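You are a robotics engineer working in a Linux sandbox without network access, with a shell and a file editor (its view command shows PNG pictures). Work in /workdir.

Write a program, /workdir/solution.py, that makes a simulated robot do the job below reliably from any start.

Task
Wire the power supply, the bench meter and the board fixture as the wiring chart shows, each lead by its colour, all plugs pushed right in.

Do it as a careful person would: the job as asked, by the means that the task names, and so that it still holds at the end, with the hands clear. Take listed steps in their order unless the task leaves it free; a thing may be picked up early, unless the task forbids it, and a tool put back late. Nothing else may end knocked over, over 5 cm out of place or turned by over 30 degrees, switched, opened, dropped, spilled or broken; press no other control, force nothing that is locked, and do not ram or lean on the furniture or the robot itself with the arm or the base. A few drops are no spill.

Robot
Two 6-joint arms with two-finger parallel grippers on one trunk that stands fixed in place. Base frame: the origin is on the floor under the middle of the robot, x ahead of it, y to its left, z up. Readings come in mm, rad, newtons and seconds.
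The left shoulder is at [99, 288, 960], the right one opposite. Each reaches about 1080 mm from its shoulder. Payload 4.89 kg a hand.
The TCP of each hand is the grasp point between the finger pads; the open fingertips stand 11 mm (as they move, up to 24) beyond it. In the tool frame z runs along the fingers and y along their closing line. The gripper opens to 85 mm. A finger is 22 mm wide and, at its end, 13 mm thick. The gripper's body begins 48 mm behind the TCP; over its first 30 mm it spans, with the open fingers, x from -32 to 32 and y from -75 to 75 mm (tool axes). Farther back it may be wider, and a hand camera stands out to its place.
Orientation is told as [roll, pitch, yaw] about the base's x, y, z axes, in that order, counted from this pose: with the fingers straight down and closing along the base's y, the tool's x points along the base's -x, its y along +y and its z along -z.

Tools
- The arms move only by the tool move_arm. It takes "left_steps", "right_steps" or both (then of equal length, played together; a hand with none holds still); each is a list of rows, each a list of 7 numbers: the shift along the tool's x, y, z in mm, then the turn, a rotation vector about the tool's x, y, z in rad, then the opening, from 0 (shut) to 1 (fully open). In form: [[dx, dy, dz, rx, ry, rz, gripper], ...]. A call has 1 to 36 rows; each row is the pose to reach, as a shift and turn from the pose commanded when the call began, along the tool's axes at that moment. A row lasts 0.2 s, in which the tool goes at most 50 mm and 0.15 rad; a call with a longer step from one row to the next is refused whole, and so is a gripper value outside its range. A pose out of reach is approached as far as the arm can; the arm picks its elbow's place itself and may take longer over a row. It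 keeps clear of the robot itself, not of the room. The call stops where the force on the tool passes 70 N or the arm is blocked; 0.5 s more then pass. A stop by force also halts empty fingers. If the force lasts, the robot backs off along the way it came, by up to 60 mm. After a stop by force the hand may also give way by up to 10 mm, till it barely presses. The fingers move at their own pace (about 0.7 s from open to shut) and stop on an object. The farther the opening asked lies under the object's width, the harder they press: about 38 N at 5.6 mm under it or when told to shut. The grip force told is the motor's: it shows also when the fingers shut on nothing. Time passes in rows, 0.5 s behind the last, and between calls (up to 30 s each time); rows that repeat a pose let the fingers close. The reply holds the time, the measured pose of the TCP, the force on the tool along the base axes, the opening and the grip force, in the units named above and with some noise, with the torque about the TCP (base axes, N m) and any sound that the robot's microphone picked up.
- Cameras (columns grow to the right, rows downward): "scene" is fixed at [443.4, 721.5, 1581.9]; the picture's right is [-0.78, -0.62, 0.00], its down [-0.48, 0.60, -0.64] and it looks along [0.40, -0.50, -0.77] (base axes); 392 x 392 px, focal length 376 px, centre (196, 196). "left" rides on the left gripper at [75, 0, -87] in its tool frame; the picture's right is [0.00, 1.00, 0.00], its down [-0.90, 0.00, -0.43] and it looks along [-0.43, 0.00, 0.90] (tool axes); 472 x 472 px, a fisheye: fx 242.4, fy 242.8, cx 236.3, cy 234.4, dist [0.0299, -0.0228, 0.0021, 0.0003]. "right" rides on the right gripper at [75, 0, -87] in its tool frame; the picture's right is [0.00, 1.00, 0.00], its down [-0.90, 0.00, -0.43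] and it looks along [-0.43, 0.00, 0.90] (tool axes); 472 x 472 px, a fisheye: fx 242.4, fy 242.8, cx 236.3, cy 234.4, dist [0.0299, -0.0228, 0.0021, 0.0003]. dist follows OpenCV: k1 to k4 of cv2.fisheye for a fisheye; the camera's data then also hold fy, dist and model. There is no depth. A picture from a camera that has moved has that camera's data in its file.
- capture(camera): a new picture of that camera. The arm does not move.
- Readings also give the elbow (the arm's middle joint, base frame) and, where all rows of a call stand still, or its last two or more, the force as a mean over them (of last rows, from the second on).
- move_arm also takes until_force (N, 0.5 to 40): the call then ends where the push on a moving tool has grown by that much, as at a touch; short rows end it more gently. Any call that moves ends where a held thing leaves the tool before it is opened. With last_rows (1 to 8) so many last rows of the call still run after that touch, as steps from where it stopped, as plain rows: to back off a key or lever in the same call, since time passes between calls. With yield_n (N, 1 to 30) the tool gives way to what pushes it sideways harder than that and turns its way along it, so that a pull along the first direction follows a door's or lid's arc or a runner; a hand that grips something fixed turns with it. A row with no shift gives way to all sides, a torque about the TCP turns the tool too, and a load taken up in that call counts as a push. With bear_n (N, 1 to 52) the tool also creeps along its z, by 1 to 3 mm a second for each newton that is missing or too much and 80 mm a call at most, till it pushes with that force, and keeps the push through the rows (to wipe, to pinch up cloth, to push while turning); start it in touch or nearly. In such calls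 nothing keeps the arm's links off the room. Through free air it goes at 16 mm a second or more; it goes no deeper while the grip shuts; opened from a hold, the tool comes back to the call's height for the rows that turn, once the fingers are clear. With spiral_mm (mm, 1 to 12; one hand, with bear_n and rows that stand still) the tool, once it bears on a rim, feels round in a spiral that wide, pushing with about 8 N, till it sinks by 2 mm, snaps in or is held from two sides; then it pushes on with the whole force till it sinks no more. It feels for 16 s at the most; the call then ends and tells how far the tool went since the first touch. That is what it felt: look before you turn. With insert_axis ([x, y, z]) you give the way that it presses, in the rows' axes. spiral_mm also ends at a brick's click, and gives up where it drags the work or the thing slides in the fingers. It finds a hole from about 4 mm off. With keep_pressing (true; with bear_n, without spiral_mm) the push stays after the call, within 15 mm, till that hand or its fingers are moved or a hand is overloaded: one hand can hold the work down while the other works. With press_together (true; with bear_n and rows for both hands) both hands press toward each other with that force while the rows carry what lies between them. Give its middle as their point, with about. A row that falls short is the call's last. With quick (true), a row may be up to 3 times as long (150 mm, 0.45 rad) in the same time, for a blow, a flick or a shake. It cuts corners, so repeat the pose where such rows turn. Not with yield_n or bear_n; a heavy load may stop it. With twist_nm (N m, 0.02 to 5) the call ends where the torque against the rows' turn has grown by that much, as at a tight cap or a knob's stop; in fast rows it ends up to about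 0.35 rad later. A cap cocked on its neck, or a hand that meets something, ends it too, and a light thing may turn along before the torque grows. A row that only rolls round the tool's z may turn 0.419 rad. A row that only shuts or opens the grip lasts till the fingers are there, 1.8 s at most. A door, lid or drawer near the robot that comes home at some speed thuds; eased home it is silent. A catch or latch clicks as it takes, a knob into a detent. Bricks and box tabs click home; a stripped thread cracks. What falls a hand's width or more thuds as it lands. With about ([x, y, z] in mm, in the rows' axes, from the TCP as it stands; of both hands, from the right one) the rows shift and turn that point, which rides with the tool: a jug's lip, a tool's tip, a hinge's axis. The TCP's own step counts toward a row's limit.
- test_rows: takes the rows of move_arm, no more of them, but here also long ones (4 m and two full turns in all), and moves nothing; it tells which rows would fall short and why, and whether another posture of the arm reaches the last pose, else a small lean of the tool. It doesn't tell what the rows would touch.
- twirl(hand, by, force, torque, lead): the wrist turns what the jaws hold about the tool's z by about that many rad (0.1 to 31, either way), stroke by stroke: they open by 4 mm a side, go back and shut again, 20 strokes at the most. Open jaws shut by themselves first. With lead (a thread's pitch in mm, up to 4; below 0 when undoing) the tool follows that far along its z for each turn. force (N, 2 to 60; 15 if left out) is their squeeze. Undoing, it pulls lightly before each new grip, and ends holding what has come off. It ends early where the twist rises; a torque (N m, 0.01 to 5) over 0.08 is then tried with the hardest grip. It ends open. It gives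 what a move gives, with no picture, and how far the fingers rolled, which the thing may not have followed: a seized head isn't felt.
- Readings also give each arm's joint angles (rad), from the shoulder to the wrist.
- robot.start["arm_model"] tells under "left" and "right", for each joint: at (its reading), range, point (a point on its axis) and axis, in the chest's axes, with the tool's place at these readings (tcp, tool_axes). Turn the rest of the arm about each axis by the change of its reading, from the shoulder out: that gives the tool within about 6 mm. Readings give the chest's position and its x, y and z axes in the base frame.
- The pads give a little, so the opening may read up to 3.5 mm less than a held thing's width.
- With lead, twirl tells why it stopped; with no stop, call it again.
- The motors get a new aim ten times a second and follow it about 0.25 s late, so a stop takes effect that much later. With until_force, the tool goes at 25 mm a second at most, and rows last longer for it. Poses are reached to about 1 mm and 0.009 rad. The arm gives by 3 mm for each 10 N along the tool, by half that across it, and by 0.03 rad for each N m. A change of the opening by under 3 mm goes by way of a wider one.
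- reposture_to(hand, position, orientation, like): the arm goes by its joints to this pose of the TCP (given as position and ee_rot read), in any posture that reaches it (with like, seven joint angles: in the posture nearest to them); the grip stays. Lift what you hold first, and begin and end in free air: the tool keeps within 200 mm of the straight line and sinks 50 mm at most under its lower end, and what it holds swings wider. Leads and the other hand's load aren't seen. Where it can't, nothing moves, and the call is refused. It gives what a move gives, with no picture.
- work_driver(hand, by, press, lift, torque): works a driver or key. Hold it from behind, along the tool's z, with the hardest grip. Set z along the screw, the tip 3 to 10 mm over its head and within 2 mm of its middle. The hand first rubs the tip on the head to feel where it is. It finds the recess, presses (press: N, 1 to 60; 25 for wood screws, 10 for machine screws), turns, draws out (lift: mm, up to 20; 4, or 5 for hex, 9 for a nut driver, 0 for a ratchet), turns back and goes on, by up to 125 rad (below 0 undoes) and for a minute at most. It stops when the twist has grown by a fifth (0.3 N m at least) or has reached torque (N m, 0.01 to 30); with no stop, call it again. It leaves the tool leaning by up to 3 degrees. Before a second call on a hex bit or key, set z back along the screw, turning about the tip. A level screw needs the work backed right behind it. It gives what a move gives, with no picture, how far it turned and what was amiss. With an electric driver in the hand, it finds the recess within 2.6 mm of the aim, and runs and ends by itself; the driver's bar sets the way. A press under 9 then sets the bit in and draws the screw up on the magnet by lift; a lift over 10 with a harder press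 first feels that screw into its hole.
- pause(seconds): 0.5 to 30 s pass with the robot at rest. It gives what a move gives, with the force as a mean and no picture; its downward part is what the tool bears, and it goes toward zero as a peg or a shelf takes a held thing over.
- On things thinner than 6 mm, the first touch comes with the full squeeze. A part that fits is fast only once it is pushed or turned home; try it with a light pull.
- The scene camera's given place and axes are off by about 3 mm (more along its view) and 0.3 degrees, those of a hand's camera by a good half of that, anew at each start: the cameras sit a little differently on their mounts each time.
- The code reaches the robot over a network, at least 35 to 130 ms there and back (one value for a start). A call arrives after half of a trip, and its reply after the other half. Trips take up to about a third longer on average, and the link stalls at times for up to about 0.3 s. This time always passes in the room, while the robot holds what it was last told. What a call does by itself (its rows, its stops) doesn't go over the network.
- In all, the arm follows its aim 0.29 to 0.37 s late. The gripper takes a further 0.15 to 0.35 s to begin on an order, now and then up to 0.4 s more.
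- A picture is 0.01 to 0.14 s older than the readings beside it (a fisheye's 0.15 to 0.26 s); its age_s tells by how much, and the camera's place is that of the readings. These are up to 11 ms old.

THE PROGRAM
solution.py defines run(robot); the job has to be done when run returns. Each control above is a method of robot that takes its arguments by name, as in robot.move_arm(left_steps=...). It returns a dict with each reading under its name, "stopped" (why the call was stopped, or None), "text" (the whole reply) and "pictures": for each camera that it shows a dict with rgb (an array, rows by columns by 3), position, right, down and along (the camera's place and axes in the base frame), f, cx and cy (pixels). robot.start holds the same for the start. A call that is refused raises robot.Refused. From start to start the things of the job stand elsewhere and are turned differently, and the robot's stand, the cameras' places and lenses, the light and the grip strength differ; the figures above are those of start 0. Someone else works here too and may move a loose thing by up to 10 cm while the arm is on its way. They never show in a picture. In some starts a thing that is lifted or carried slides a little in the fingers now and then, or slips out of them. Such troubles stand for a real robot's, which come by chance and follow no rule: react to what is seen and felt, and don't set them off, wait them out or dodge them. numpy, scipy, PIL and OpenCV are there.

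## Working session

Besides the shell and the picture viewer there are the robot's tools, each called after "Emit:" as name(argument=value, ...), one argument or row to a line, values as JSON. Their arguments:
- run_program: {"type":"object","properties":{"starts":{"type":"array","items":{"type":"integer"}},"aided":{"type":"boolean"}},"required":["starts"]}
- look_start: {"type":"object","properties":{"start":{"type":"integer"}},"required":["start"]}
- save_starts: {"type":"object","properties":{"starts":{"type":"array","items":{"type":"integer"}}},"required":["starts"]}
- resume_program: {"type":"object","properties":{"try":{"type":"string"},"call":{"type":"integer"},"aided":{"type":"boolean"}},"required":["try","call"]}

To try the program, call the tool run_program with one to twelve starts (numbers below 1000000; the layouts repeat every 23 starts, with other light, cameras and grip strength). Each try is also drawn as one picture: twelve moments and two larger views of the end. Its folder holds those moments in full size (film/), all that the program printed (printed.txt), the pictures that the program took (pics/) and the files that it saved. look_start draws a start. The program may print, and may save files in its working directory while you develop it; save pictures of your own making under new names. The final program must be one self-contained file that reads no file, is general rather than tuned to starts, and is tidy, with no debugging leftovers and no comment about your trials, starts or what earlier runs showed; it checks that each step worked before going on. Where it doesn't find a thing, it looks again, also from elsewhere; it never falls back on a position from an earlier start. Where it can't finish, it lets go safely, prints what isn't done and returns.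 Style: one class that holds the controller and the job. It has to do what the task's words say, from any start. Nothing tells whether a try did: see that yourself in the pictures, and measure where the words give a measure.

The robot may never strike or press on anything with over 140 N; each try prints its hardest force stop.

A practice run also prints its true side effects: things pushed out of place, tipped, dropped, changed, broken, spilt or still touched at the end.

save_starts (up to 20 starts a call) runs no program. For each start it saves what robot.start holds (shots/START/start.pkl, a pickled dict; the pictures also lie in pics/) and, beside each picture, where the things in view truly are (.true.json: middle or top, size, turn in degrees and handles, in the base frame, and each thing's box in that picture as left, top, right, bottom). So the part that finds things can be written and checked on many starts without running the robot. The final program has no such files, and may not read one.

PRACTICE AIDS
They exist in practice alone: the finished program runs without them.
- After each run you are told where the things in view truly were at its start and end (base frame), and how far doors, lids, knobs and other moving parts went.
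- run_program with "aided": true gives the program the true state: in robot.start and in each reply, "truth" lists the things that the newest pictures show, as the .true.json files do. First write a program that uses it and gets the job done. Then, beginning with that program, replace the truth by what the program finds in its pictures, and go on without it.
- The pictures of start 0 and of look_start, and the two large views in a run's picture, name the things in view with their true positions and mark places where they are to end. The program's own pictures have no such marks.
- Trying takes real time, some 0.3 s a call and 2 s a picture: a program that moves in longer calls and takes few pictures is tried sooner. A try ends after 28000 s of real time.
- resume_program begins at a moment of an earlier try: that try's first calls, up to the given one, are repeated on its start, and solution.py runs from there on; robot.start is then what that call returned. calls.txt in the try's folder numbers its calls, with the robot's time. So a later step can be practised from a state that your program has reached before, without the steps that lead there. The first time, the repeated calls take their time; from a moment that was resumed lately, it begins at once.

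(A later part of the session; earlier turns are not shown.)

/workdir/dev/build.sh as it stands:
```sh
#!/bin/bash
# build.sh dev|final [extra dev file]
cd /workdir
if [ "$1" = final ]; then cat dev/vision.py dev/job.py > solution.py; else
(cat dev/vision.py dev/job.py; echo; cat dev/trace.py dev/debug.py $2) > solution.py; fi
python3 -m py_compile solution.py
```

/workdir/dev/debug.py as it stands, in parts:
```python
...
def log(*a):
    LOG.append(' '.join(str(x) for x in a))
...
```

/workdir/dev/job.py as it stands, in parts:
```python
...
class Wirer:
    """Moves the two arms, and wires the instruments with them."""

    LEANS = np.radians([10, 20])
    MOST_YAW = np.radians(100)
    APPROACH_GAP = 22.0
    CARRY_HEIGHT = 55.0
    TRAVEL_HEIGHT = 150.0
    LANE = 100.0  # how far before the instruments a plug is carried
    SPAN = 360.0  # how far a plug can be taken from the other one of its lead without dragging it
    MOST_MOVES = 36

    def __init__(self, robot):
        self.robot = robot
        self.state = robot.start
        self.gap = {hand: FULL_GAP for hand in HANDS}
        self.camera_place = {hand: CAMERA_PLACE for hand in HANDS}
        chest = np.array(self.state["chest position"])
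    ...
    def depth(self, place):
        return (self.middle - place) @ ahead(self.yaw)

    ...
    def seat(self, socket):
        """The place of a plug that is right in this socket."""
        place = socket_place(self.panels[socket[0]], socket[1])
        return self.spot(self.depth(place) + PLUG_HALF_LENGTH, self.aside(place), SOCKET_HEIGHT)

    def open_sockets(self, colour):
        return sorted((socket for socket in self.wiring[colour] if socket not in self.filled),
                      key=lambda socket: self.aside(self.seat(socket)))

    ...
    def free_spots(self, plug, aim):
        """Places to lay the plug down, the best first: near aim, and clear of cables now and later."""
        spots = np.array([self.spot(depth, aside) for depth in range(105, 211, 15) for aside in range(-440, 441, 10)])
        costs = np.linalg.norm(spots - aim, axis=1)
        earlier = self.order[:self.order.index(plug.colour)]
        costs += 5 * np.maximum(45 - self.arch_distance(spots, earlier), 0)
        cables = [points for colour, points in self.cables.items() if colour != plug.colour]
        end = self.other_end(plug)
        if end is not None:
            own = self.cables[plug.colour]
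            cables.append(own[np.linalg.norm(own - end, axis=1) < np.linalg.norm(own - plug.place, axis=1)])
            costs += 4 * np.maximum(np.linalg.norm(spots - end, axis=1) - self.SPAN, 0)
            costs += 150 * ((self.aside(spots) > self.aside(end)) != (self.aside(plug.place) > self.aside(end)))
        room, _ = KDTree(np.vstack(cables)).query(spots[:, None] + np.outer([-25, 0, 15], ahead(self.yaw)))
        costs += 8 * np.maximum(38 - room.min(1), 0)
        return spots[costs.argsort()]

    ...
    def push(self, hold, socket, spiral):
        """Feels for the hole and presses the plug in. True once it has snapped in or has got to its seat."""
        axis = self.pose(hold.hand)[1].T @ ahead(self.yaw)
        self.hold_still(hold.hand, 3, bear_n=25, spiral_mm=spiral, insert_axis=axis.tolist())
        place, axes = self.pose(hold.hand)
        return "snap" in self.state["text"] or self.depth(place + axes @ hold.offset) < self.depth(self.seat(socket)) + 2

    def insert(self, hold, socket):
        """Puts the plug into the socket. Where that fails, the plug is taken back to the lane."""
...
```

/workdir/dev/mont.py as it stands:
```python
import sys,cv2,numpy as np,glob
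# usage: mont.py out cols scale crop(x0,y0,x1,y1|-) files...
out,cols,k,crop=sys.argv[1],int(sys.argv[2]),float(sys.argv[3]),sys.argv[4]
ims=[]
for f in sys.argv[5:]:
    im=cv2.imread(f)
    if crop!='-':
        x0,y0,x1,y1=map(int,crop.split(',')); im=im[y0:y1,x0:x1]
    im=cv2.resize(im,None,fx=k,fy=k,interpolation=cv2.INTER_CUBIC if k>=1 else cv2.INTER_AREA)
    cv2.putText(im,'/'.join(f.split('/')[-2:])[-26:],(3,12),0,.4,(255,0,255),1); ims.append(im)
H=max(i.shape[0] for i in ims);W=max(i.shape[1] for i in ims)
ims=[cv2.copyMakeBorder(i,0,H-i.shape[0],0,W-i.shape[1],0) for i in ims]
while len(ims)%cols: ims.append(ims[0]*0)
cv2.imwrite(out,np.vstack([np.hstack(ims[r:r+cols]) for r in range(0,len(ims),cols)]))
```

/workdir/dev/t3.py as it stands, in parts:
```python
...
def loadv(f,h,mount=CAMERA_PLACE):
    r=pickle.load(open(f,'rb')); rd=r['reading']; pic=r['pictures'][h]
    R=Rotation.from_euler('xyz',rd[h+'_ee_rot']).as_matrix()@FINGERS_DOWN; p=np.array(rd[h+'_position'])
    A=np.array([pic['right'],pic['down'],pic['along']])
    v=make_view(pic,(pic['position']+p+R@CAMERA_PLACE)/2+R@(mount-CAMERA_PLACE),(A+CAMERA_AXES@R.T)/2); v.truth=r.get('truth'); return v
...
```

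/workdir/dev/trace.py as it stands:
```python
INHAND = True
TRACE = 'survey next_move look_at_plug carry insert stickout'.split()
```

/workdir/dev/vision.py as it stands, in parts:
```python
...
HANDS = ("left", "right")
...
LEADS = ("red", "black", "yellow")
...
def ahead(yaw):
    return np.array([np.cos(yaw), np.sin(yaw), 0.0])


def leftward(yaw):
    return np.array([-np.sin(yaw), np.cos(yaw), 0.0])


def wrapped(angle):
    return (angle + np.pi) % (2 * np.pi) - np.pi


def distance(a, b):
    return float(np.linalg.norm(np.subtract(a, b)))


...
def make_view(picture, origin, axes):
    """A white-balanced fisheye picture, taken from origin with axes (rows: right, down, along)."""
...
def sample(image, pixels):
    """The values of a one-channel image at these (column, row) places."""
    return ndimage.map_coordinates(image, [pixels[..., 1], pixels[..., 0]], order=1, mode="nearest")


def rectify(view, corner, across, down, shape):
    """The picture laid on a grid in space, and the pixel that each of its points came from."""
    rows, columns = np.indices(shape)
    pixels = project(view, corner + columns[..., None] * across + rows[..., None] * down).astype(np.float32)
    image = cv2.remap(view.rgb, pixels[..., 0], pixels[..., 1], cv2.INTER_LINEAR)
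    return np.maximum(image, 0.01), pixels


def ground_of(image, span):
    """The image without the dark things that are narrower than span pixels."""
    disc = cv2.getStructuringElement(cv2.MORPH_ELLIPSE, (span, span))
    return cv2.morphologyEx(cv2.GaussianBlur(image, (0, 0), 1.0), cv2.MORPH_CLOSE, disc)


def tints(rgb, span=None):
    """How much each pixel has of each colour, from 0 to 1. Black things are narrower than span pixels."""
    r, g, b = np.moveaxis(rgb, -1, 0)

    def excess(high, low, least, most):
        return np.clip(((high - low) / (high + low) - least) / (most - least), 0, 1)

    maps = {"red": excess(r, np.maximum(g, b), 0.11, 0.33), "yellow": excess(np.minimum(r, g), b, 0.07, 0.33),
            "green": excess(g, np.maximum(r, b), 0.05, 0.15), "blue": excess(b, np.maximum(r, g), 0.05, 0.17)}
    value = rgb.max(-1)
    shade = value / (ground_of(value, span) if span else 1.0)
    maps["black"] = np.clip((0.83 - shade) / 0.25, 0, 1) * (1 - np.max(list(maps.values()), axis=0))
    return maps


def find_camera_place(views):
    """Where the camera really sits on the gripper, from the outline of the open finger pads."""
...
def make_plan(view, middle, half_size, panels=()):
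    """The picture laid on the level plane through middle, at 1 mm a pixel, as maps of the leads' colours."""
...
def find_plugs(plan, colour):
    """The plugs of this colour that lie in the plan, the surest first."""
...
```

```bash
cd /workdir; cat runs/010_start0/log.txt | cut -c1-200; echo; echo; cat runs/010_start1/log.txt | cut -c1-200
```

```text
29s survey -> True
    v009 left scan
36s scan [[<red [796.  67.] 9 s0.98> <red [ 824. -101.] 8 s0.90>] [<black [754. 178.] 0 s0.92> <black [756. 348.] -1 s0.85>] [<yellow [793. 383.] 0 s0.97> <yellow [792. 553.] 1 s0.89>]]
36s next_move -> [<red [796.  67.] 9 s0.98> [796. -51. 747.] None]
    v011 left look_at_plug
45s look_at_plug -> [<red [796.  67.] 10 s1.00> <..>]
53s pick <left lean10 e0> True gap 13.2
63s carry -> True
    v012 left scan
77s scan [[<red [780. -51.] -9 s0.96> <red [ 822. -103.] 21 s0.88>] [<black [753. 178.] 1 s0.93> <black [754. 347.] -2 s0.85>] [<yellow [792. 382.] -0 s0.96> <yellow [791. 553.] 1 s0.90>]]
77s next_move -> [<yellow [792. 382.] -0 s0.96> [792. 529. 747.] None]
    v014 left look_at_plug
84s look_at_plug -> [<yellow [792. 383.] -0 s1.00> <..>]
94s pick <left lean10 e12> True gap 13.4
104s carry -> True
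      ! 107.4 ['stopped in row 10 (left hand): FORCE'] [[0.6, 0.2, 0.1]]
    v015 left scan
118s scan [[<red [781. -51.] -10 s0.96> <red [ 824. -102.] 22 s0.94>] [<black [754. 178.] 1 s0.94> <black [754. 347.] -2 s0.82>] [<yellow [779. 498.] 16 s0.95> <yellow [791. 556.] -15 s0.90>]]
118s next_move -> [<black [754. 178.] 1 s0.94> [872.  84. 780.] [board fixture 0]]
    v017 left look_at_plug
128s look_at_plug -> [<black [754. 177.] -0 s0.58> <..>]
136s pick <left lean10 e0> True gap 13.4
146s carry -> True
    v018 left push inhand [ 2.8  0.2 -0.1] tilt 90 gap 12.7 F [-0.9, -0.1, -0.1]
      ! 156.2 ['the left tool went since the first touch: [9.7, -0.1, 1.0]', 'heard: snap'] [[-5.5, 0.8, 1.0]]
    push ('board fixture', 0) True short 1.5 gap 12.7
156s insert -> True
    v019 left stickout
160s stickout -> 0.50
    v020 left scan
170s scan [[<red [781. -50.] -10 s0.96> <red [ 823. -101.] 22 s0.93>] [<black [755. 343.] 37 s0.87>] [<yellow [779. 498.] 16 s0.96> <yellow [791. 555.] -15 s0.89>]]
170s next_move -> [<black [755. 343.] 37 s0.87> [871. 395. 780.] [power supply 2]]
    v022 left look_at_plug
178s look_at_plug -> [<black [755. 343.] 36 s0.66> <..>]
186s pick <left lean10 e0> True gap 13.3
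194s carry -> True
    v023 left push inhand [ 5.   0.2 -2.4] tilt 90 gap 13.3 F [-0.5, 0.7, -0.1]
      ! 204.7 ['the left tool went since the first touch: [14.3, -0.7, 3.4]', 'heard: snap'] [[-2.7, 0.0, 2.1]]
    push ('power supply', 2) True short 2.0 gap 13.3
205s insert -> True
    v024 left stickout
209s stickout -> -0.00
    v025 left scan
219s scan [[<red [780. -51.] -9 s0.97> <red [ 822. -102.] 21 s0.92>] [] [<yellow [779. 498.] 15 s0.96> <yellow [791. 556.] -15 s0.91>]]
219s next_move -> [<red [780. -51.] -9 s0.97> [690. 229. 747.] None]
    v027 right look_at_plug
225s look_at_plug -> [<red [781. -50.] -8 s1.00> <..>]
234s pick <right lean10 e0> True gap 13.1
250s carry -> True
    v028 left scan
262s scan [[<red [784. -55.] -32 s0.98> <red [695. 230.] 25 s0.98>] [] [<yellow [779. 497.] 15 s0.96> <yellow [791. 555.] -15 s0.89>]]
262s next_move -> [<red [784. -55.] -32 s0.98> [871. 239. 780.] [bench meter 1]]
    v030 left look_at_plug
272s look_at_plug -> [<red [784. -56.] -32 s1.00> <..>]
283s pick <left lean10 e-24> True gap 13.7
300s carry -> True
    v031 left push inhand [ 2.5 -0.2 -1.1] tilt 90 gap 12.7 F [-0.2, -0.3, 1.0]
      ! 313.0 ['the left tool went since the first touch: [6.6, -0.3, 1.4]', 'heard: snap'] [[-3.2, 0.2, 2.5]]
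    push ('bench meter', 1) True short 0.2 gap 12.7
313s insert -> True
    v032 left stickout
317s stickout -> 0.50
    v033 left scan
326s scan [[<red [708. 270.] 6 s0.97>] [] [<yellow [780. 497.] 15 s0.94> <yellow [791. 555.] -15 s0.90>]]
326s next_move -> [<red [708. 270.] 6 s0.97> [870. 440. 780.] [power supply 1]]
    v035 left look_at_plug
334s look_at_plug -> [<red [707. 272.] 8 s1.00> <..>]
345s pick <left lean10 e-24> True gap 13.2
359s carry -> True
    v036 left push inhand [ 2.6  0.3 -1.3] tilt 90 gap 12.8 F [0.0, 0.8, 0.0]
      ! 372.7 ['the left tool went since the first touch: [7.3, 0.3, 1.8]', 'heard: snap'] [[-3.6, -0.3, 1.6]]
    push ('power supply', 1) True short 0.4 gap 12.8
373s insert -> True
    v037 left stickout
377s stickout -> -0.00
    v038 left scan
386s scan [[] [] [<yellow [779. 497.] 15 s0.97> <yellow [791. 555.] -14 s0.90>]]
386s next_move -> [<yellow [779. 497.] 15 s0.97> [675. 219. 747.] None]
    v040 left look_at_plug
394s look_at_plug -> [<yellow [780. 498.] 15 s1.00> <..>]
404s pick <left lean10 e-24> True gap 12.7
421s carry -> True
    v041 left scan
435s scan [[] [] [<yellow [676. 222.] -20 s0.97> <yellow [757. 508.] 35 s0.94>]]
435s next_move -> [<yellow [676. 222.] -20 s0.97> [690. 159. 747.] None]
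    v043 left look_at_plug
443s look_at_plug -> [<yellow [679. 218.] -22 s1.00> <..>]
454s pick <left lean10 e-24> True gap 13.6
463s carry -> True
    v044 left scan
478s scan [[] [] [<yellow [691. 160.] -18 s0.99> <yellow [733. 468.] 42 s0.96>]]
478s next_move -> [<yellow [733. 468.] 42 s0.96> [871. 194. 780.] [bench meter 2]]
    v046 left look_at_plug
486s look_at_plug -> [<yellow [732. 469.] 42 s1.00> <..>]
497s pick <left lean10 e12> True gap 13.0
512s carry -> True
    v047 left push inhand [4.  0.6 1.2] tilt 90 gap 13.0 F [0.0, 0.4, 0.4]
      ! 524.3 ['the left tool went since the first touch: [6.9, -0.3, 1.3]', 'heard: snap'] [[-3.6, 0.7, 1.9]]
    push ('bench meter', 2) True short 0.8 gap 13.0
524s insert -> True
    v048 left stickout
528s stickout -> 1.00
    v049 left scan
538s scan [[] [] [<yellow [697. 135.] -15 s0.99>]]
538s next_move -> [<yellow [697. 135.] -15 s0.99> [872.  39. 780.] [board fixture 1]]
    v051 left look_at_plug
546s look_at_plug -> [<yellow [699. 134.] -16 s1.00> <..>]
557s pick <left lean10 e-24> True gap 13.2
569s carry -> True
    v052 left push inhand [ 2.7  0.8 -0.5] tilt 90 gap 12.8 F [-0.7, -0.3, -0.4]
      ! 581.2 ['the left tool went since the first touch: [6.8, 0.0, 1.4]', 'heard: snap'] [[-3.3, 0.7, 1.5]]
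    push ('board fixture', 1) True short 1.4 gap 12.8
581s insert -> True
    v053 left stickout
585s stickout -> 1.50
    v054 left stickout
590s stickout -> 1.00
    v055 left stickout
592s stickout -> 0.50
    v056 left stickout
596s stickout -> 1.50
    v057 left stickout
598s stickout -> 0.50
    v058 left stickout
601s stickout -> -0.50
    v059 left stickout
604s stickout -> -0.50


32s survey -> True
    v011 left scan
39s scan [[<red [ 774. -184.] 25 s0.99> <red [ 847. -339.] 24 s0.87>] [<black [783.  -5.] -30 s0.91> <black [ 699. -153.] -30 s0.88>] [<yellow [810. 240.] -31 s0.75> <yellow [897. 387.] -29 s0.63>]]
39s next_move -> [<yellow [810. 240.] -31 s0.75> [810. 330. 746.] None]
    v013 left look_at_plug
47s look_at_plug -> [<yellow [810. 239.] -31 s1.00> <..>]
55s pick <left lean10 e0> True gap 13.6
64s carry -> True
    v014 left scan
77s scan [[<red [ 774. -183.] 25 s1.00> <red [ 846. -337.] 23 s0.87>] [<black [783.  -5.] -31 s0.90> <black [ 698. -152.] -31 s0.73>] [<yellow [779. 330.] 0 s0.76> <yellow [897. 387.] -28 s0.64>]]
77s next_move -> [<black [ 698. -152.] -31 s0.73> [ 871. -114.  780.] [board fixture 0]]
    v016 right look_at_plug
83s look_at_plug -> [<black [ 698. -151.] -30 s0.77> <..>]
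92s pick <right lean10 e0> True gap 13.4
101s carry -> True
    v017 right push inhand [3.2 0.1 1.4] tilt 90 gap 12.6 F [0.0, -0.2, 0.0]
      ! 112.9 ['the right tool went since the first touch: [6.7, 0.3, 1.3]', 'heard: snap'] [[-3.6, 0.3, 1.4]]
    push ('board fixture', 0) True short 1.3 gap 12.6
113s insert -> True
    v018 right stickout
117s stickout -> -0.50
    v019 left scan
126s scan [[<red [ 773. -183.] 25 s0.99> <red [ 846. -337.] 23 s0.86>] [<black [783.  -5.] -30 s0.94>] [<yellow [781. 329.] 0 s0.82> <yellow [898. 386.] -28 s0.67>]]
126s next_move -> [<black [783.  -5.] -30 s0.94> [872. 195. 780.] [power supply 2]]
    v021 left look_at_plug
133s look_at_plug -> [<black [783.  -5.] -29 s0.76> <..>]
142s pick <left lean10 e0> True gap 12.6
155s carry -> True
    v022 left push inhand [ 1.2 -0.6  1.1] tilt 90 gap 12.6 F [0.3, 0.4, -1.2]
      ! 166.9 ['the left tool went since the first touch: [6.7, -0.3, 1.3]', 'heard: snap'] [[-3.9, 0.4, 1.1]]
    push ('power supply', 2) True short 0.6 gap 12.6
167s insert -> True
    v023 left stickout
171s stickout -> 0.50
    v024 left scan
180s scan [[<red [ 774. -183.] 25 s1.00> <red [ 846. -338.] 23 s0.90>] [] [<yellow [779. 330.] 1 s0.80> <yellow [897. 387.] -28 s0.70>]]
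180s next_move -> [<red [ 774. -183.] 25 s1.00> [691. -20. 746.] None]
    v026 right look_at_plug
186s look_at_plug -> [<red [ 774. -182.] 25 s1.00> <..>]
197s pick <right lean10 e-24> True gap 12.9
210s carry -> True
    v027 left scan
223s scan [[<red [696. -19.] 30 s0.95> <red [ 801. -293.] -27 s0.92>] [] [<yellow [781. 330.] 0 s0.78> <yellow [898. 387.] -28 s0.68>]]
223s next_move -> [<red [696. -19.] 30 s0.95> [690.  50. 746.] None]
    v029 right look_at_plug
231s look_at_plug -> [<red [695. -19.] 29 s1.00> <..>]
239s pick <right lean10 e0> True gap 13.1
246s carry -> True
    v030 left scan
259s scan [[<red [ 764. -246.] -36 s0.98> <red [694.  54.] 26 s0.94>] [] [<yellow [780. 330.] 0 s0.82> <yellow [898. 387.] -28 s0.67>]]
259s next_move -> [<red [ 764. -246.] -36 s0.98> [872.  40. 780.] [bench meter 1]]
    v032 right look_at_plug
265s look_at_plug -> [<red [ 764. -247.] -36 s1.00> <..>]
274s pick <right lean10 e0> True gap 12.5
290s carry -> True
    v033 right push inhand [1.8 0.  1.7] tilt 90 gap 12.5 F [1.2, -0.3, 0.1]
      ! 301.2 ['the right tool went since the first touch: [6.5, 0.3, 1.2]', 'heard: snap'] [[-2.9, -0.8, 1.8]]
    push ('bench meter', 1) True short 1.8 gap 12.5
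301s insert -> True
    v034 right stickout
305s stickout -> 0.50
    v035 left scan
313s scan [[<red [702.  84.] 11 s0.91>] [] [<yellow [780. 329.] -0 s0.80> <yellow [897. 386.] -29 s0.65>]]
313s next_move -> [<red [702.  84.] 11 s0.91> [872. 240. 780.] [power supply 1]]
    v037 left look_at_plug
320s look_at_plug -> [<red [702.  82.] 11 s1.00> <..>]
330s pick <left lean10 e-24> True gap 13.2
344s carry -> True
    v038 left push inhand [ 1.2 -0.1 -0.3] tilt 89 gap 13.0 F [-1.0, -0.1, 0.1]
      ! 354.1 ['the left tool went since the first touch: [12.0, 0.0, 1.0]', 'heard: snap'] [[-3.5, 0.7, 1.5]]
    push ('power supply', 1) True short 1.7 gap 13.0
354s insert -> True
    v039 left stickout
358s stickout -> 0.50
    v040 left scan
367s scan [[] [] [<yellow [780. 329.] 0 s0.81> <yellow [898. 386.] -29 s0.70>]]
367s next_move -> [<yellow [780. 329.] 0 s0.81> [675.  50. 746.] None]
    v042 left look_at_plug
373s look_at_plug -> [<yellow [780. 330.] -0 s0.98> <..>]
383s pick <left lean10 e-12> True gap 13.2
399s carry -> True
    v043 left scan
413s scan [[] [] [<yellow [676.  50.] -24 s0.85> <yellow [794. 315.] 26 s0.80>]]
413s next_move -> [<yellow [676.  50.] -24 s0.85> [691. -30. 746.] None]
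    v045 left look_at_plug
421s look_at_plug -> [<yellow [679.  48.] -25 s0.97> <..>]
431s pick <left lean10 e-12> True gap 13.0
441s carry -> True
    v046 left scan
454s scan [[] [] [<yellow [757. 269.] 36 s0.86> <yellow [691. -31.] -22 s0.85>]]
454s next_move -> [<yellow [757. 269.] 36 s0.86> [872.  -5. 780.] [bench meter 2]]
    v048 left look_at_plug
461s look_at_plug -> [<yellow [757. 270.] 37 s1.00> <..>]
469s pick <left lean10 e0> True gap 13.2
484s carry -> True
    v049 left push inhand [ 2.5 -0.9  0.3] tilt 90 gap 12.7 F [-0.1, -0.2, -0.9]
      ! 495.0 ['the left tool went since the first touch: [9.8, -0.1, 1.2]', 'heard: snap'] [[-1.2, 1.0, 0.7]]
    push ('bench meter', 2) True short -0.1 gap 12.7
495s insert -> True
    v050 left stickout
499s stickout -> 1.50
    v051 left scan
507s scan [[] [] [<yellow [699. -56.] -11 s0.83>]]
507s next_move -> [<yellow [699. -56.] -11 s0.83> [ 871. -159.  780.] [board fixture 1]]
    v053 right look_at_plug
513s look_at_plug -> [<yellow [700. -58.] -11 s1.00> <..>]
522s pick <right lean10 e0> True gap 13.1
532s carry -> True
    v054 right push inhand [-0.6  0.   1.1] tilt 90 gap 12.7 F [-0.9, 0.1, 0.0]
      ! 544.8 ['the right tool went since the first touch: [6.9, 0.5, 1.0]', 'heard: snap'] [[-3.0, 0.9, 2.1]]
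    push ('board fixture', 1) True short -0.2 gap 12.7
545s insert -> True
    v055 right stickout
549s stickout -> 0.50
    v056 right stickout
553s stickout -> 0.50
    v057 right stickout
556s stickout -> -0.50
    v058 right stickout
558s stickout -> 0.50
    v059 left stickout
568s stickout -> 0.50
    v060 left stickout
571s stickout -> 2.50
    v061 left stickout
573s stickout -> 0.50
```

```bash
cd /workdir; R=runs/010_start0; python3 dev/mont.py m1.png 4 0.8 - $R/v017.jpg $R/v030.jpg $R/v035.jpg $R/v040.jpg $R/v041.jpg $R/v044.jpg $R/v046.jpg $R/v051.jpg; Q=runs/010_start1; python3 dev/mont.py m2.png 6 2 176,150,296,290 $R/v054.jpg $R/v055.jpg $R/v056.jpg $R/v057.jpg $R/v058.jpg $R/v059.jpg $Q/v056.jpg $Q/v057.jpg $Q/v058.jpg $Q/v059.jpg $Q/v060.jpg $Q/v061.jpg
```

```text
(no output)
```

View /workdir/m1.png

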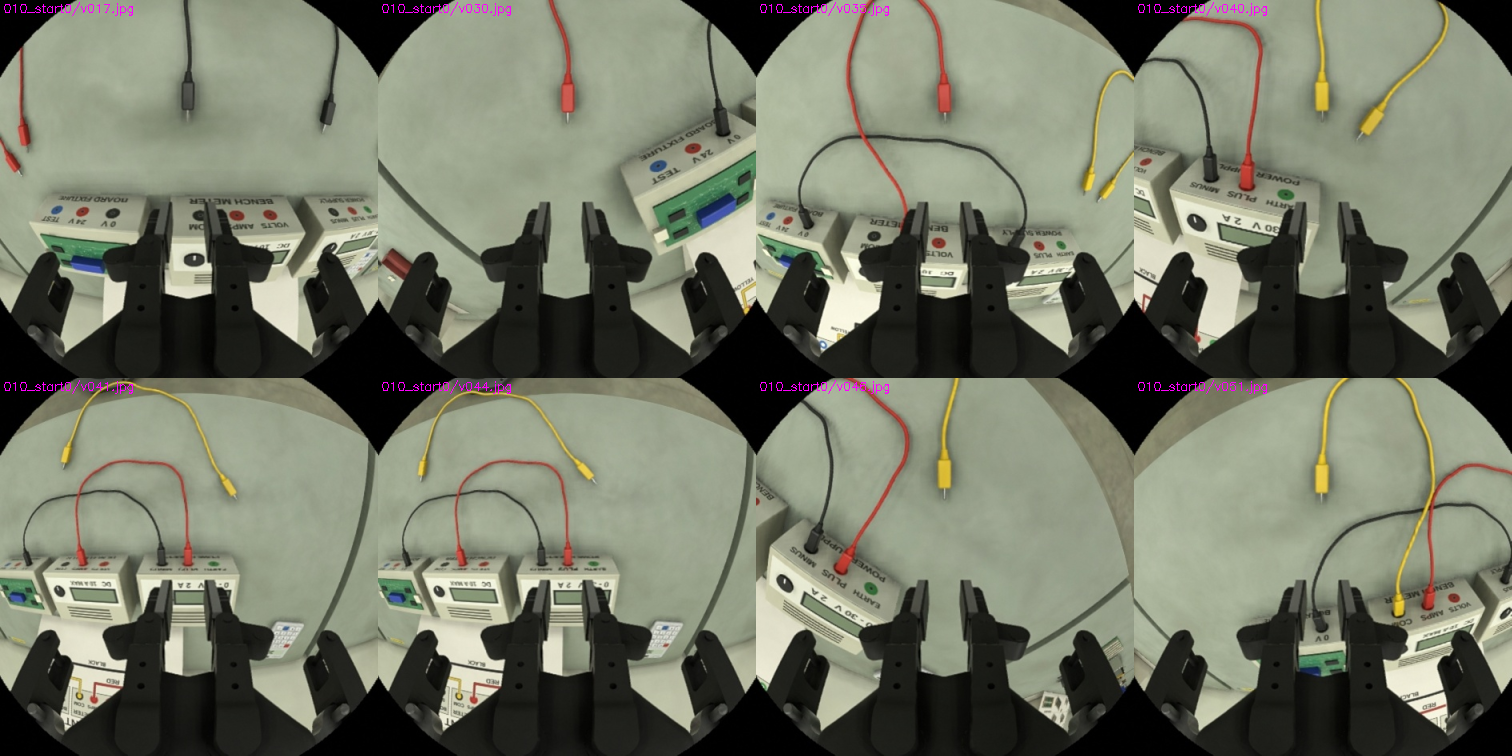

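View /workdir/m2.png

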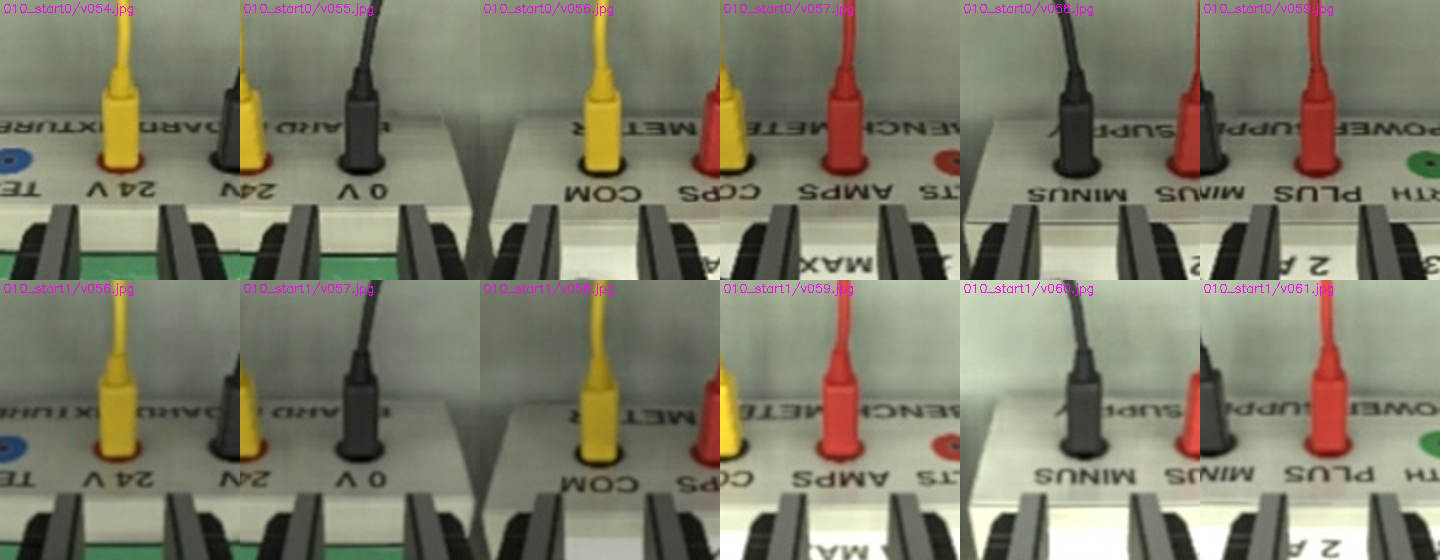

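```bash
cd /workdir; cat > dev/off.py <<'E'
import sys,glob,pickle,time;sys.path.insert(0,'/workdir/dev')
from vision import *
np.set_printoptions(suppress=True,linewidth=200,precision=2)
def load(f):
    d=pickle.load(open(f,'rb')); d=SimpleNamespace(**d); d.view=make_view(d.picture,d.origin,d.vaxes)
    d.P=[SimpleNamespace(**p) for p in d.panels.values()]; d.f=f; return d
def true_plugs(d,c):
    out=[]
    for t in d.truth or []:
        if t['name']==c+' test plug':
            yaw=np.radians(t['yaw']+90); out.append(SimpleNamespace(place=np.array(t['centre'])-ahead(yaw),yaw=yaw,tilt=t['tilt']))
    return out
E
cat > /tmp/a.py <<'E'
import sys;sys.path.insert(0,'/workdir/dev')
from off import *
rows=[]
for f in ['runs/010_start0/v017','runs/010_start0/v030','runs/010_start0/v040','runs/010_start1/v016','runs/010_start1/v026']:
    d=load(f+'.pkl'); o=d.view.origin
    mid=np.array([o[0]+15,o[1],746.5])
    plan=make_plan(d.view,mid,(70,50),d.P)
    im,_=rectify(d.view,plan.corner,np.array([1.,0,0]),np.array([0,1.,0]),(100,140))
    v=im.max(-1); sh=v/ground_of(v,41)
    pts=np.zeros((100,140,3))
    for k,c in enumerate(LEADS):
        q=(plan.points[c]-plan.corner).round().astype(int); pts[q[:,1],q[:,0],k]=1
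    rows.append(np.hstack([np.clip(im*0.7,0,1),np.dstack([sh]*3),np.dstack([plan.maps['black']]*3),pts]))
    print(f,v[35:66:2,55].round(2), ground_of(v,41)[50,55])
cv2.imwrite('m1.png',cv2.resize((np.clip(np.vstack(rows),0,1)[:,:,::-1]*255).astype(np.uint8),None,fx=2,fy=2,interpolation=cv2.INTER_NEAREST))
E
python3 /tmp/a.py
```

```text
runs/010_start0/v017 [1.03 1.01 0.99 0.97 0.95 0.87 0.85 0.31 0.37 0.92 0.91 0.96 0.98 0.99 1.03 1.05] 0.99192065
runs/010_start0/v030 [0.98 0.99 0.99 0.99 0.98 0.91 0.82 0.92 1.12 1.06 0.92 0.85 0.91 0.96 1.   1.  ] 1.0622612
runs/010_start0/v040 [1.09 1.08 1.05 1.05 0.99 0.89 0.85 1.29 1.45 0.89 0.85 0.94 1.02 1.05 1.08 1.09] 1.3851064
runs/010_start1/v016 [0.97 0.98 0.97 0.96 0.94 0.87 0.83 0.79 0.46 0.34 0.67 0.86 0.86 0.91 0.97 0.99] 0.9968136
runs/010_start1/v026 [1.02 1.01 0.99 0.95 0.91 0.86 0.89 1.04 1.14 0.93 0.84 0.85 0.91 0.95 0.98 1.01] 1.0903904
```

View /workdir/m1.png

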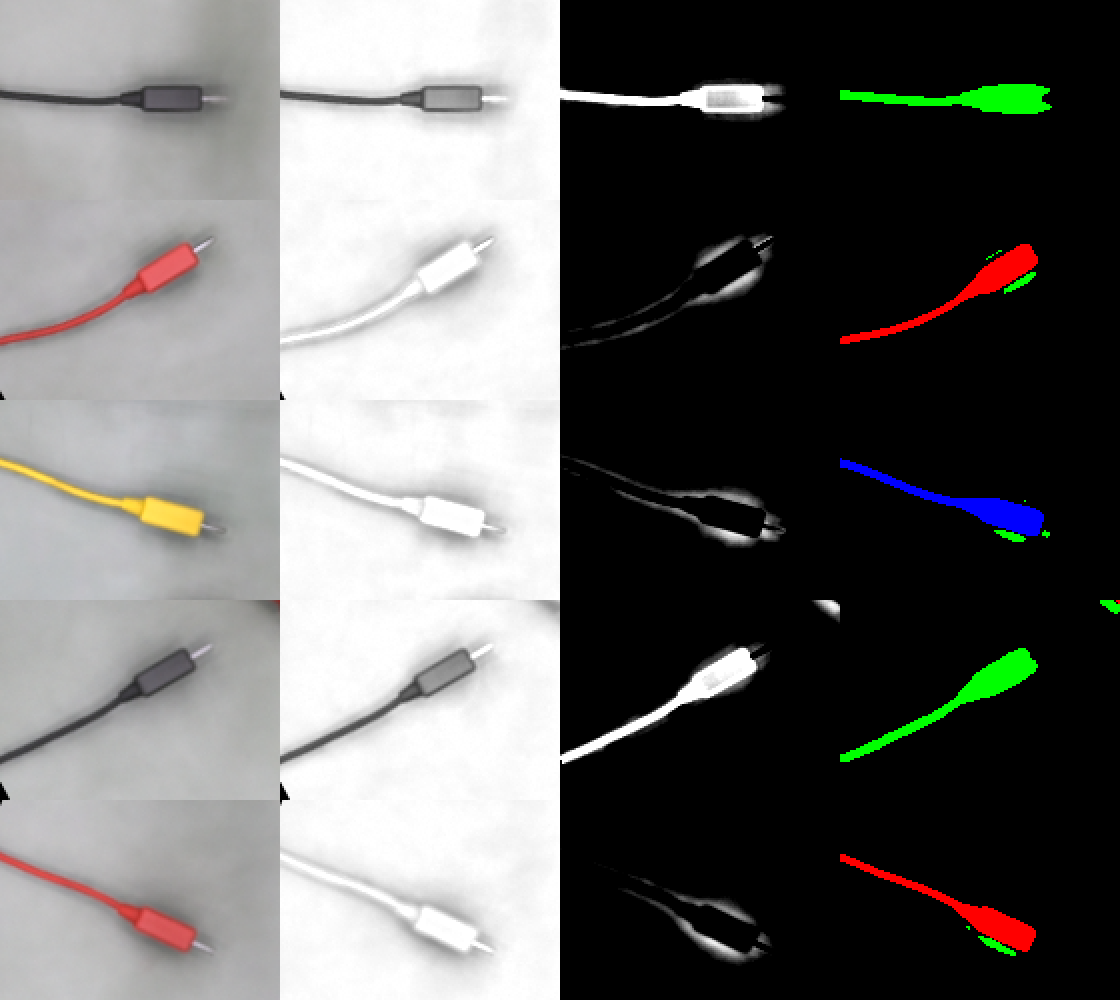

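```bash
cd /workdir; cat > dev/data.py <<'E'
import sys;sys.path.insert(0,'/workdir/dev')
from off import *
import t3
def survey_views():
    L=pickle.load(open('/workdir/dev/layouts.pkl','rb'))
    for d in sorted(glob.glob('/workdir/runs/00[56]_start*'),key=lambda s:int(s.split('start')[1])):
        s=int(d.split('start')[1])
        M={h:find_camera_place([t3.loadv(d+f'/{h[0]}{i}.pkl',h) for i in (0,1)]) for h in HANDS}
        P=[SimpleNamespace(place=np.array([885,p[1],780.]),yaw=0.) for p in L[s%23]['panels'].values()]
        for n,h in [('l0','left'),('l2','left'),('l3','left'),('l4','left'),('r0','right'),('r1','right')]:
            v=t3.loadv(d+f'/{n}.pkl',h,M[h])
            yield SimpleNamespace(view=v,truth=v.truth,P=P,f=f'{s}{n}',who='scan' if n[1]=='0' else 'close',filled={})
def run_views(pat,whos=('scan','look_at_plug')):
    for f in sorted(glob.glob(pat+'/v*.pkl')):
        d=load(f)
        if d.who in whos and d.truth is not None: yield d
E
cat > /tmp/a.py <<'E'
import sys;sys.path.insert(0,'/workdir/dev')
from data import *
R=[]
for d in itertools.chain(survey_views(),run_views('runs/010_start*')):
    o=d.view.origin
    plan=make_plan(d.view,np.array([760,o[1],746.5]),(220,360),d.P)
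    im,_=rectify(d.view,plan.corner,np.array([1.,0,0]),np.array([0,1.,0]),plan.seen.shape); im[plan.seen==0]=1
    G=ground_of(im.min(-1),41); sh=im[...,1]/G; sm=im.max(-1)/G
    for c in LEADS:
        for t in true_plugs(d,c):
            if t.place[2]>750: continue
            at=(t.place-plan.corner)[:2].astype(int)
            if not(30<at[1]<690 and 30<at[0]<410 and plan.seen[at[1]-28:at[1]+28,at[0]-28:at[0]+28].all()): continue
            sl=np.hypot(*(t.place-o)[:2])/(o[2]-746)
            def S(img,ys): return sample(img,np.array([(t.place+x*ahead(t.yaw)+y*leftward(t.yaw)-plan.corner)[:2] for x in(-9,-3,3,9) for y in ys]))
            e=9.5+5.5*sl
            R.append([c=='black',d.who=='scan',sl,S(sh,(-2,0,2)).mean(),S(sm,(-2,0,2)).mean(),min(S(sh,(-e,)).mean(),S(sh,(e,)).mean()),min(S(sm,(-e,)).mean(),S(sm,(e,)).mean())])
R=np.array(R)
for sc in (1,0):
  for lo,hi in((0,.2),(.2,.4),(.4,3)):
    m=(R[:,1]==sc)&(R[:,2]>=lo)&(R[:,2]<hi); b=m&(R[:,0]==1)
    if b.sum(): print(sc,lo,b.sum(),'top g',np.percentile(R[b,3],[5,50,90,100]),'max',np.percentile(R[b,4],[5,50,90,100]),'| shadow g',np.percentile(R[m,5],[2,10,50]),'max',np.percentile(R[m,6],[2,10,50]))
E
python3 /tmp/a.py
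```

```text
1 0 7 top g [0.49 0.53 0.55 0.55] max [0.52 0.56 0.59 0.6 ] | shadow g [0.7  0.75 0.8 ] max [0.72 0.75 0.81]
1 0.2 13 top g [0.48 0.52 0.54 0.56] max [0.51 0.56 0.58 0.6 ] | shadow g [0.76 0.78 0.83] max [0.78 0.8  0.84]
1 0.4 76 top g [0.34 0.43 0.48 0.51] max [0.36 0.46 0.52 0.55] | shadow g [0.73 0.78 0.83] max [0.75 0.79 0.84]
0 0 7 top g [0.48 0.53 0.57 0.58] max [0.52 0.57 0.62 0.63] | shadow g [0.74 0.75 0.8 ] max [0.75 0.75 0.8 ]
0 0.2 7 top g [0.45 0.46 0.5  0.51] max [0.48 0.5  0.54 0.55] | shadow g [0.68 0.69 0.75] max [0.68 0.69 0.76]
0 0.4 80 top g [0.31 0.41 0.49 0.56] max [0.32 0.44 0.53 0.6 ] | shadow g [0.68 0.72 0.83] max [0.68 0.73 0.83]
```

```bash
cd /workdir; python3 - <<'E'
s=open('dev/vision.py').read()
s=s.replace('''    value = rgb.max(-1)
    shade = value / (ground_of(value, span) if span else 1.0)
    maps["black"] = np.clip((0.83 - shade) / 0.25, 0, 1) * (1 - np.max(list(maps.values()), axis=0))
''','''    shade = g / (ground_of(rgb.min(-1), span) if span else 1.0)
    maps["black"] = np.clip((0.77 - shade) / 0.22, 0, 1) * (1 - np.max(list(maps.values()), axis=0))
''')
open('dev/vision.py','w').write(s)
E
cat > dev/t5.py <<'E'
import sys;sys.path.insert(0,'/workdir/dev')
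from data import *
E=[];F=[];M=[]
src=itertools.chain(survey_views() if 's' in sys.argv[1] else [],*[run_views(p) for p in sys.argv[2:]])
for d in src:
    o=d.view.origin
    plan=make_plan(d.view,np.array([760,o[1],746.5]),(220,360) if d.who!='look_at_plug' else (160,130),d.P)
    for c in LEADS:
        allT=true_plugs(d,c)
        if sum(t.place[2]>770 for t in allT)==2 or (getattr(d,'wiring',None) and all(s in d.filled for s in d.wiring[c])): continue
        found=find_plugs(plan,c)
        for t in allT:
            q=t.place
            if q[2]>770:
                q=o+(q-o)*(746.5-o[2])/(q[2]-o[2]); found=[f for f in found if distance(f.place,q)>25]; continue
            m=[f for f in found if distance(f.place[:2],q[:2])<14]; found=[f for f in found if all(f is not x for x in m)]
            at=(q-plan.corner)[:2].astype(int); H,W=plan.seen.shape
            if not(30<at[1]<H-30 and 30<at[0]<W-30 and plan.seen[at[1]-28:at[1]+28,at[0]-28:at[0]+28].all()): continue
            if m:
                e=m[0].place-q; a=wrapped(m[0].yaw-t.yaw)*57.3
                E.append([d.who=='scan',LEADS.index(c),e@ahead(t.yaw),e@leftward(t.yaw),a,m[0].score])
                if abs(a)>8 or m[0].score<0.55: M.append(f'{d.f[-24:]} {c} {q.round()} weak {m[0].score:.2f} yawerr {a:.0f} dy {q[1]-o[1]:.0f}')
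            else: M.append(f'{d.f[-24:]} {c} {q.round()} MISS dy {q[1]-o[1]:.0f}')
        F+=[(f.score,d.f[-24:],c,f.place[:2].round(),round(f.yaw*57.3)) for f in found]
E=np.array(E)
for sc in(1,0):
    for c in range(3):
        m=(E[:,0]==sc)&(E[:,1]==c)&(abs(E[:,4])<8); print(sc,LEADS[c],m.sum(),'mean',E[m,2:5].mean(0),'sd',E[m,2:5].std(0),'score',np.percentile(E[m,5],[0,5,50]))
print('\n'.join(M[:30]),len(M)); print(len(F),'false'); [print(f'{f[0]:.2f}',*f[1:]) for f in sorted(F,key=lambda f:-f[0])[:14]]
E
python3 dev/t5.py s 'runs/010_start*' 'runs/008_start*'; python3 dev/t3.py 2>&1 | cut -c1-60 | grep -v "3 chart ok" | head
```

```text
1 red 103 mean [-1.03 -0.14 -0.47] sd [0.83 1.04 1.2 ] score [0.62 0.84 0.96]
1 black 104 mean [-0.85  0.18 -0.04] sd [0.94 0.98 0.79] score [0.75 0.83 0.94]
1 yellow 127 mean [-0.86 -0.04  0.7 ] sd [0.86 0.97 1.1 ] score [0.63 0.68 0.9 ]
0 red 58 mean [-0.36 -0.08 -0.41] sd [0.74 1.02 0.95] score [0.88 0.91 1.  ]
0 black 92 mean [-0.55  0.29  0.08] sd [0.84 0.86 1.01] score [0.52 0.67 0.81]
0 yellow 80 mean [-0.2   0.22  0.21] sd [0.69 0.88 0.88] score [0.88 0.93 0.99]
35l2 black [756. 262. 746.] weak 0.52 yawerr 2 dy -69 1
99 false
0.52 35r0 black [ 666. -418.] 154
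0.49 39r0 black [ 672. -416.] 155
0.49 27r0 black [ 712. -465.] -160
0.48 24r0 black [583. -63.] 104
0.48 runs/008_start3/v019.pkl black [796.  68.] 97
0.46 43r0 black [ 679. -417.] -155
0.45 38r0 black [ 921. -416.] 20
0.45 40l2 black [861. 643.] 160
0.44 41r0 black [ 787. -466.] 23
0.44 38l0 black [587. 199.] -100
0.43 31r0 black [ 921. -417.] 24
0.43 25r0 black [ 924. -465.] -21
0.43 25r0 black [ 898. -467.] 157
0.42 45r0 black [ 715. -467.] -157
80 [-0.06 -0.11 -0.02] [0.65 0.53 0.17] [1.77 1.25 0.43]
0 red 48 [-0.34 -0.13 -0.5   0.98] [0.75 1.08 1.   0.03] [2.
0 black 86 [-0.53  0.32  0.07  0.81] [0.84 0.86 1.04 0.09] [
0 yellow 69 [-0.21  0.26  0.22  0.98] [0.71 0.91 0.94 0.03] 
1 red 61 [-0.9  -0.13 -0.74  0.92] [0.89 1.11 1.34 0.12] [2.
1 black 80 [-0.95  0.24  0.02  0.92] [0.96 1.11 0.88 0.09] [
1 yellow 52 [-0.81  0.22  0.68  0.89] [0.88 1.01 1.14 0.09] 
```

```bash
cd /workdir; python3 - <<'E'
j=open('dev/job.py').read()
j=j.replace('''            costs += 4 * np.maximum(np.linalg.norm(spots - end, axis=1) - self.SPAN, 0)
''','''            if len(self.open_sockets(plug.colour)) == 1:
                costs += 8 * np.maximum(np.linalg.norm(spots - end, axis=1) - self.SPAN, 0)
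''')
j=j.replace("SPAN = 360.0  # how far a plug can be taken from the other one of its lead without dragging it","SPAN = 340.0  # how far a plug can be taken from the other one of its lead without dragging it")
j=j.replace("< self.depth(self.seat(socket)) + 2","< self.depth(self.seat(socket)) + 4")
open('dev/job.py','w').write(j)
E
cat > dev/sumlog.py <<'E'
import sys,re,glob
# one line per move
for d in sys.argv[1:]:
    print('==',d)
    line='';so=[]
    for l in open(d+'/log.txt'):
        l=l.strip()
        if 'next_move' in l:
            if line: print(line)
            m=re.match(r'(\d+)s next_move -> \[<(\w+) \[(.*?)\] (\S+) s(\S+)> \[(.*?)\] (.*)\]',l)
            line=f"{m[1]}s {m[2][:3]} {'/'.join(x.strip('.') for x in m[3].split())} {m[4]}° s{m[5]} > {'park '+'/'.join(x.strip('.') for x in m[6].split()[:2]) if m[7]=='None' else m[7][1:4]+m[7][-2]}:" if m else l
        elif l.startswith('v') and 'look_at_plug' in l: line+=' '+l.split()[0]
        elif 'look_at_plug -> None' in l: line+=' NOTSEEN'
        elif ' pick ' in l:
            m=re.search(r'<(\w)\w+ lean(\d+) (.*?)> (\w+) gap (\S+)',l); line+=f" {m[1].upper()}{'' if m[2]=='10' else m[2]}{'' if m[3]=='e0' else ' '+m[3]}{'' if m[4]=='True' else ' FAIL'} g{m[5]}"
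        elif 'carry -> False' in l: line+=' CARRYFAIL'
        elif 'insert -> False' in l: line+=' INSFAIL'
        elif 'inhand' in l:
            m=re.search(r'inhand \[(.*?)\] tilt (\d+)',l); v=[float(x) for x in m[1].split()]
            if abs(v[0]-2.5)>4 or abs(v[1])>2.5 or abs(v[2])>3 or abs(int(m[2])-90)>3: line+=f' {l.split()[0]} OFF{v} t{m[2]}'
        elif l.startswith('!'):
            if 'snap' in l and 'first touch' in l and 'stopped' not in l:
                m=re.search(r'touch: \[(.*?)\]',l); v=[float(x) for x in m[1].split(',')]
                if abs(v[1])>2 or abs(v[2])>3.5: line+=f' spiral{v}'
            else: line+=' {'+re.sub(r"stopped in row |\((left|right) hand\)|the (left|right) tool went since the first|'",'',l[2:])+'}'
        elif l.startswith('push'):
            if 'False' in l: line+=' PUSHFAIL '+l.split('False')[1]
        elif 'stickout ->' in l:
            v=l.split('-> ')[1]; line+=' o'+(v if v=='None' else f'{float(v):.0f}')
    print(line)
E
dev/build.sh dev
```

```text
(no output)
```

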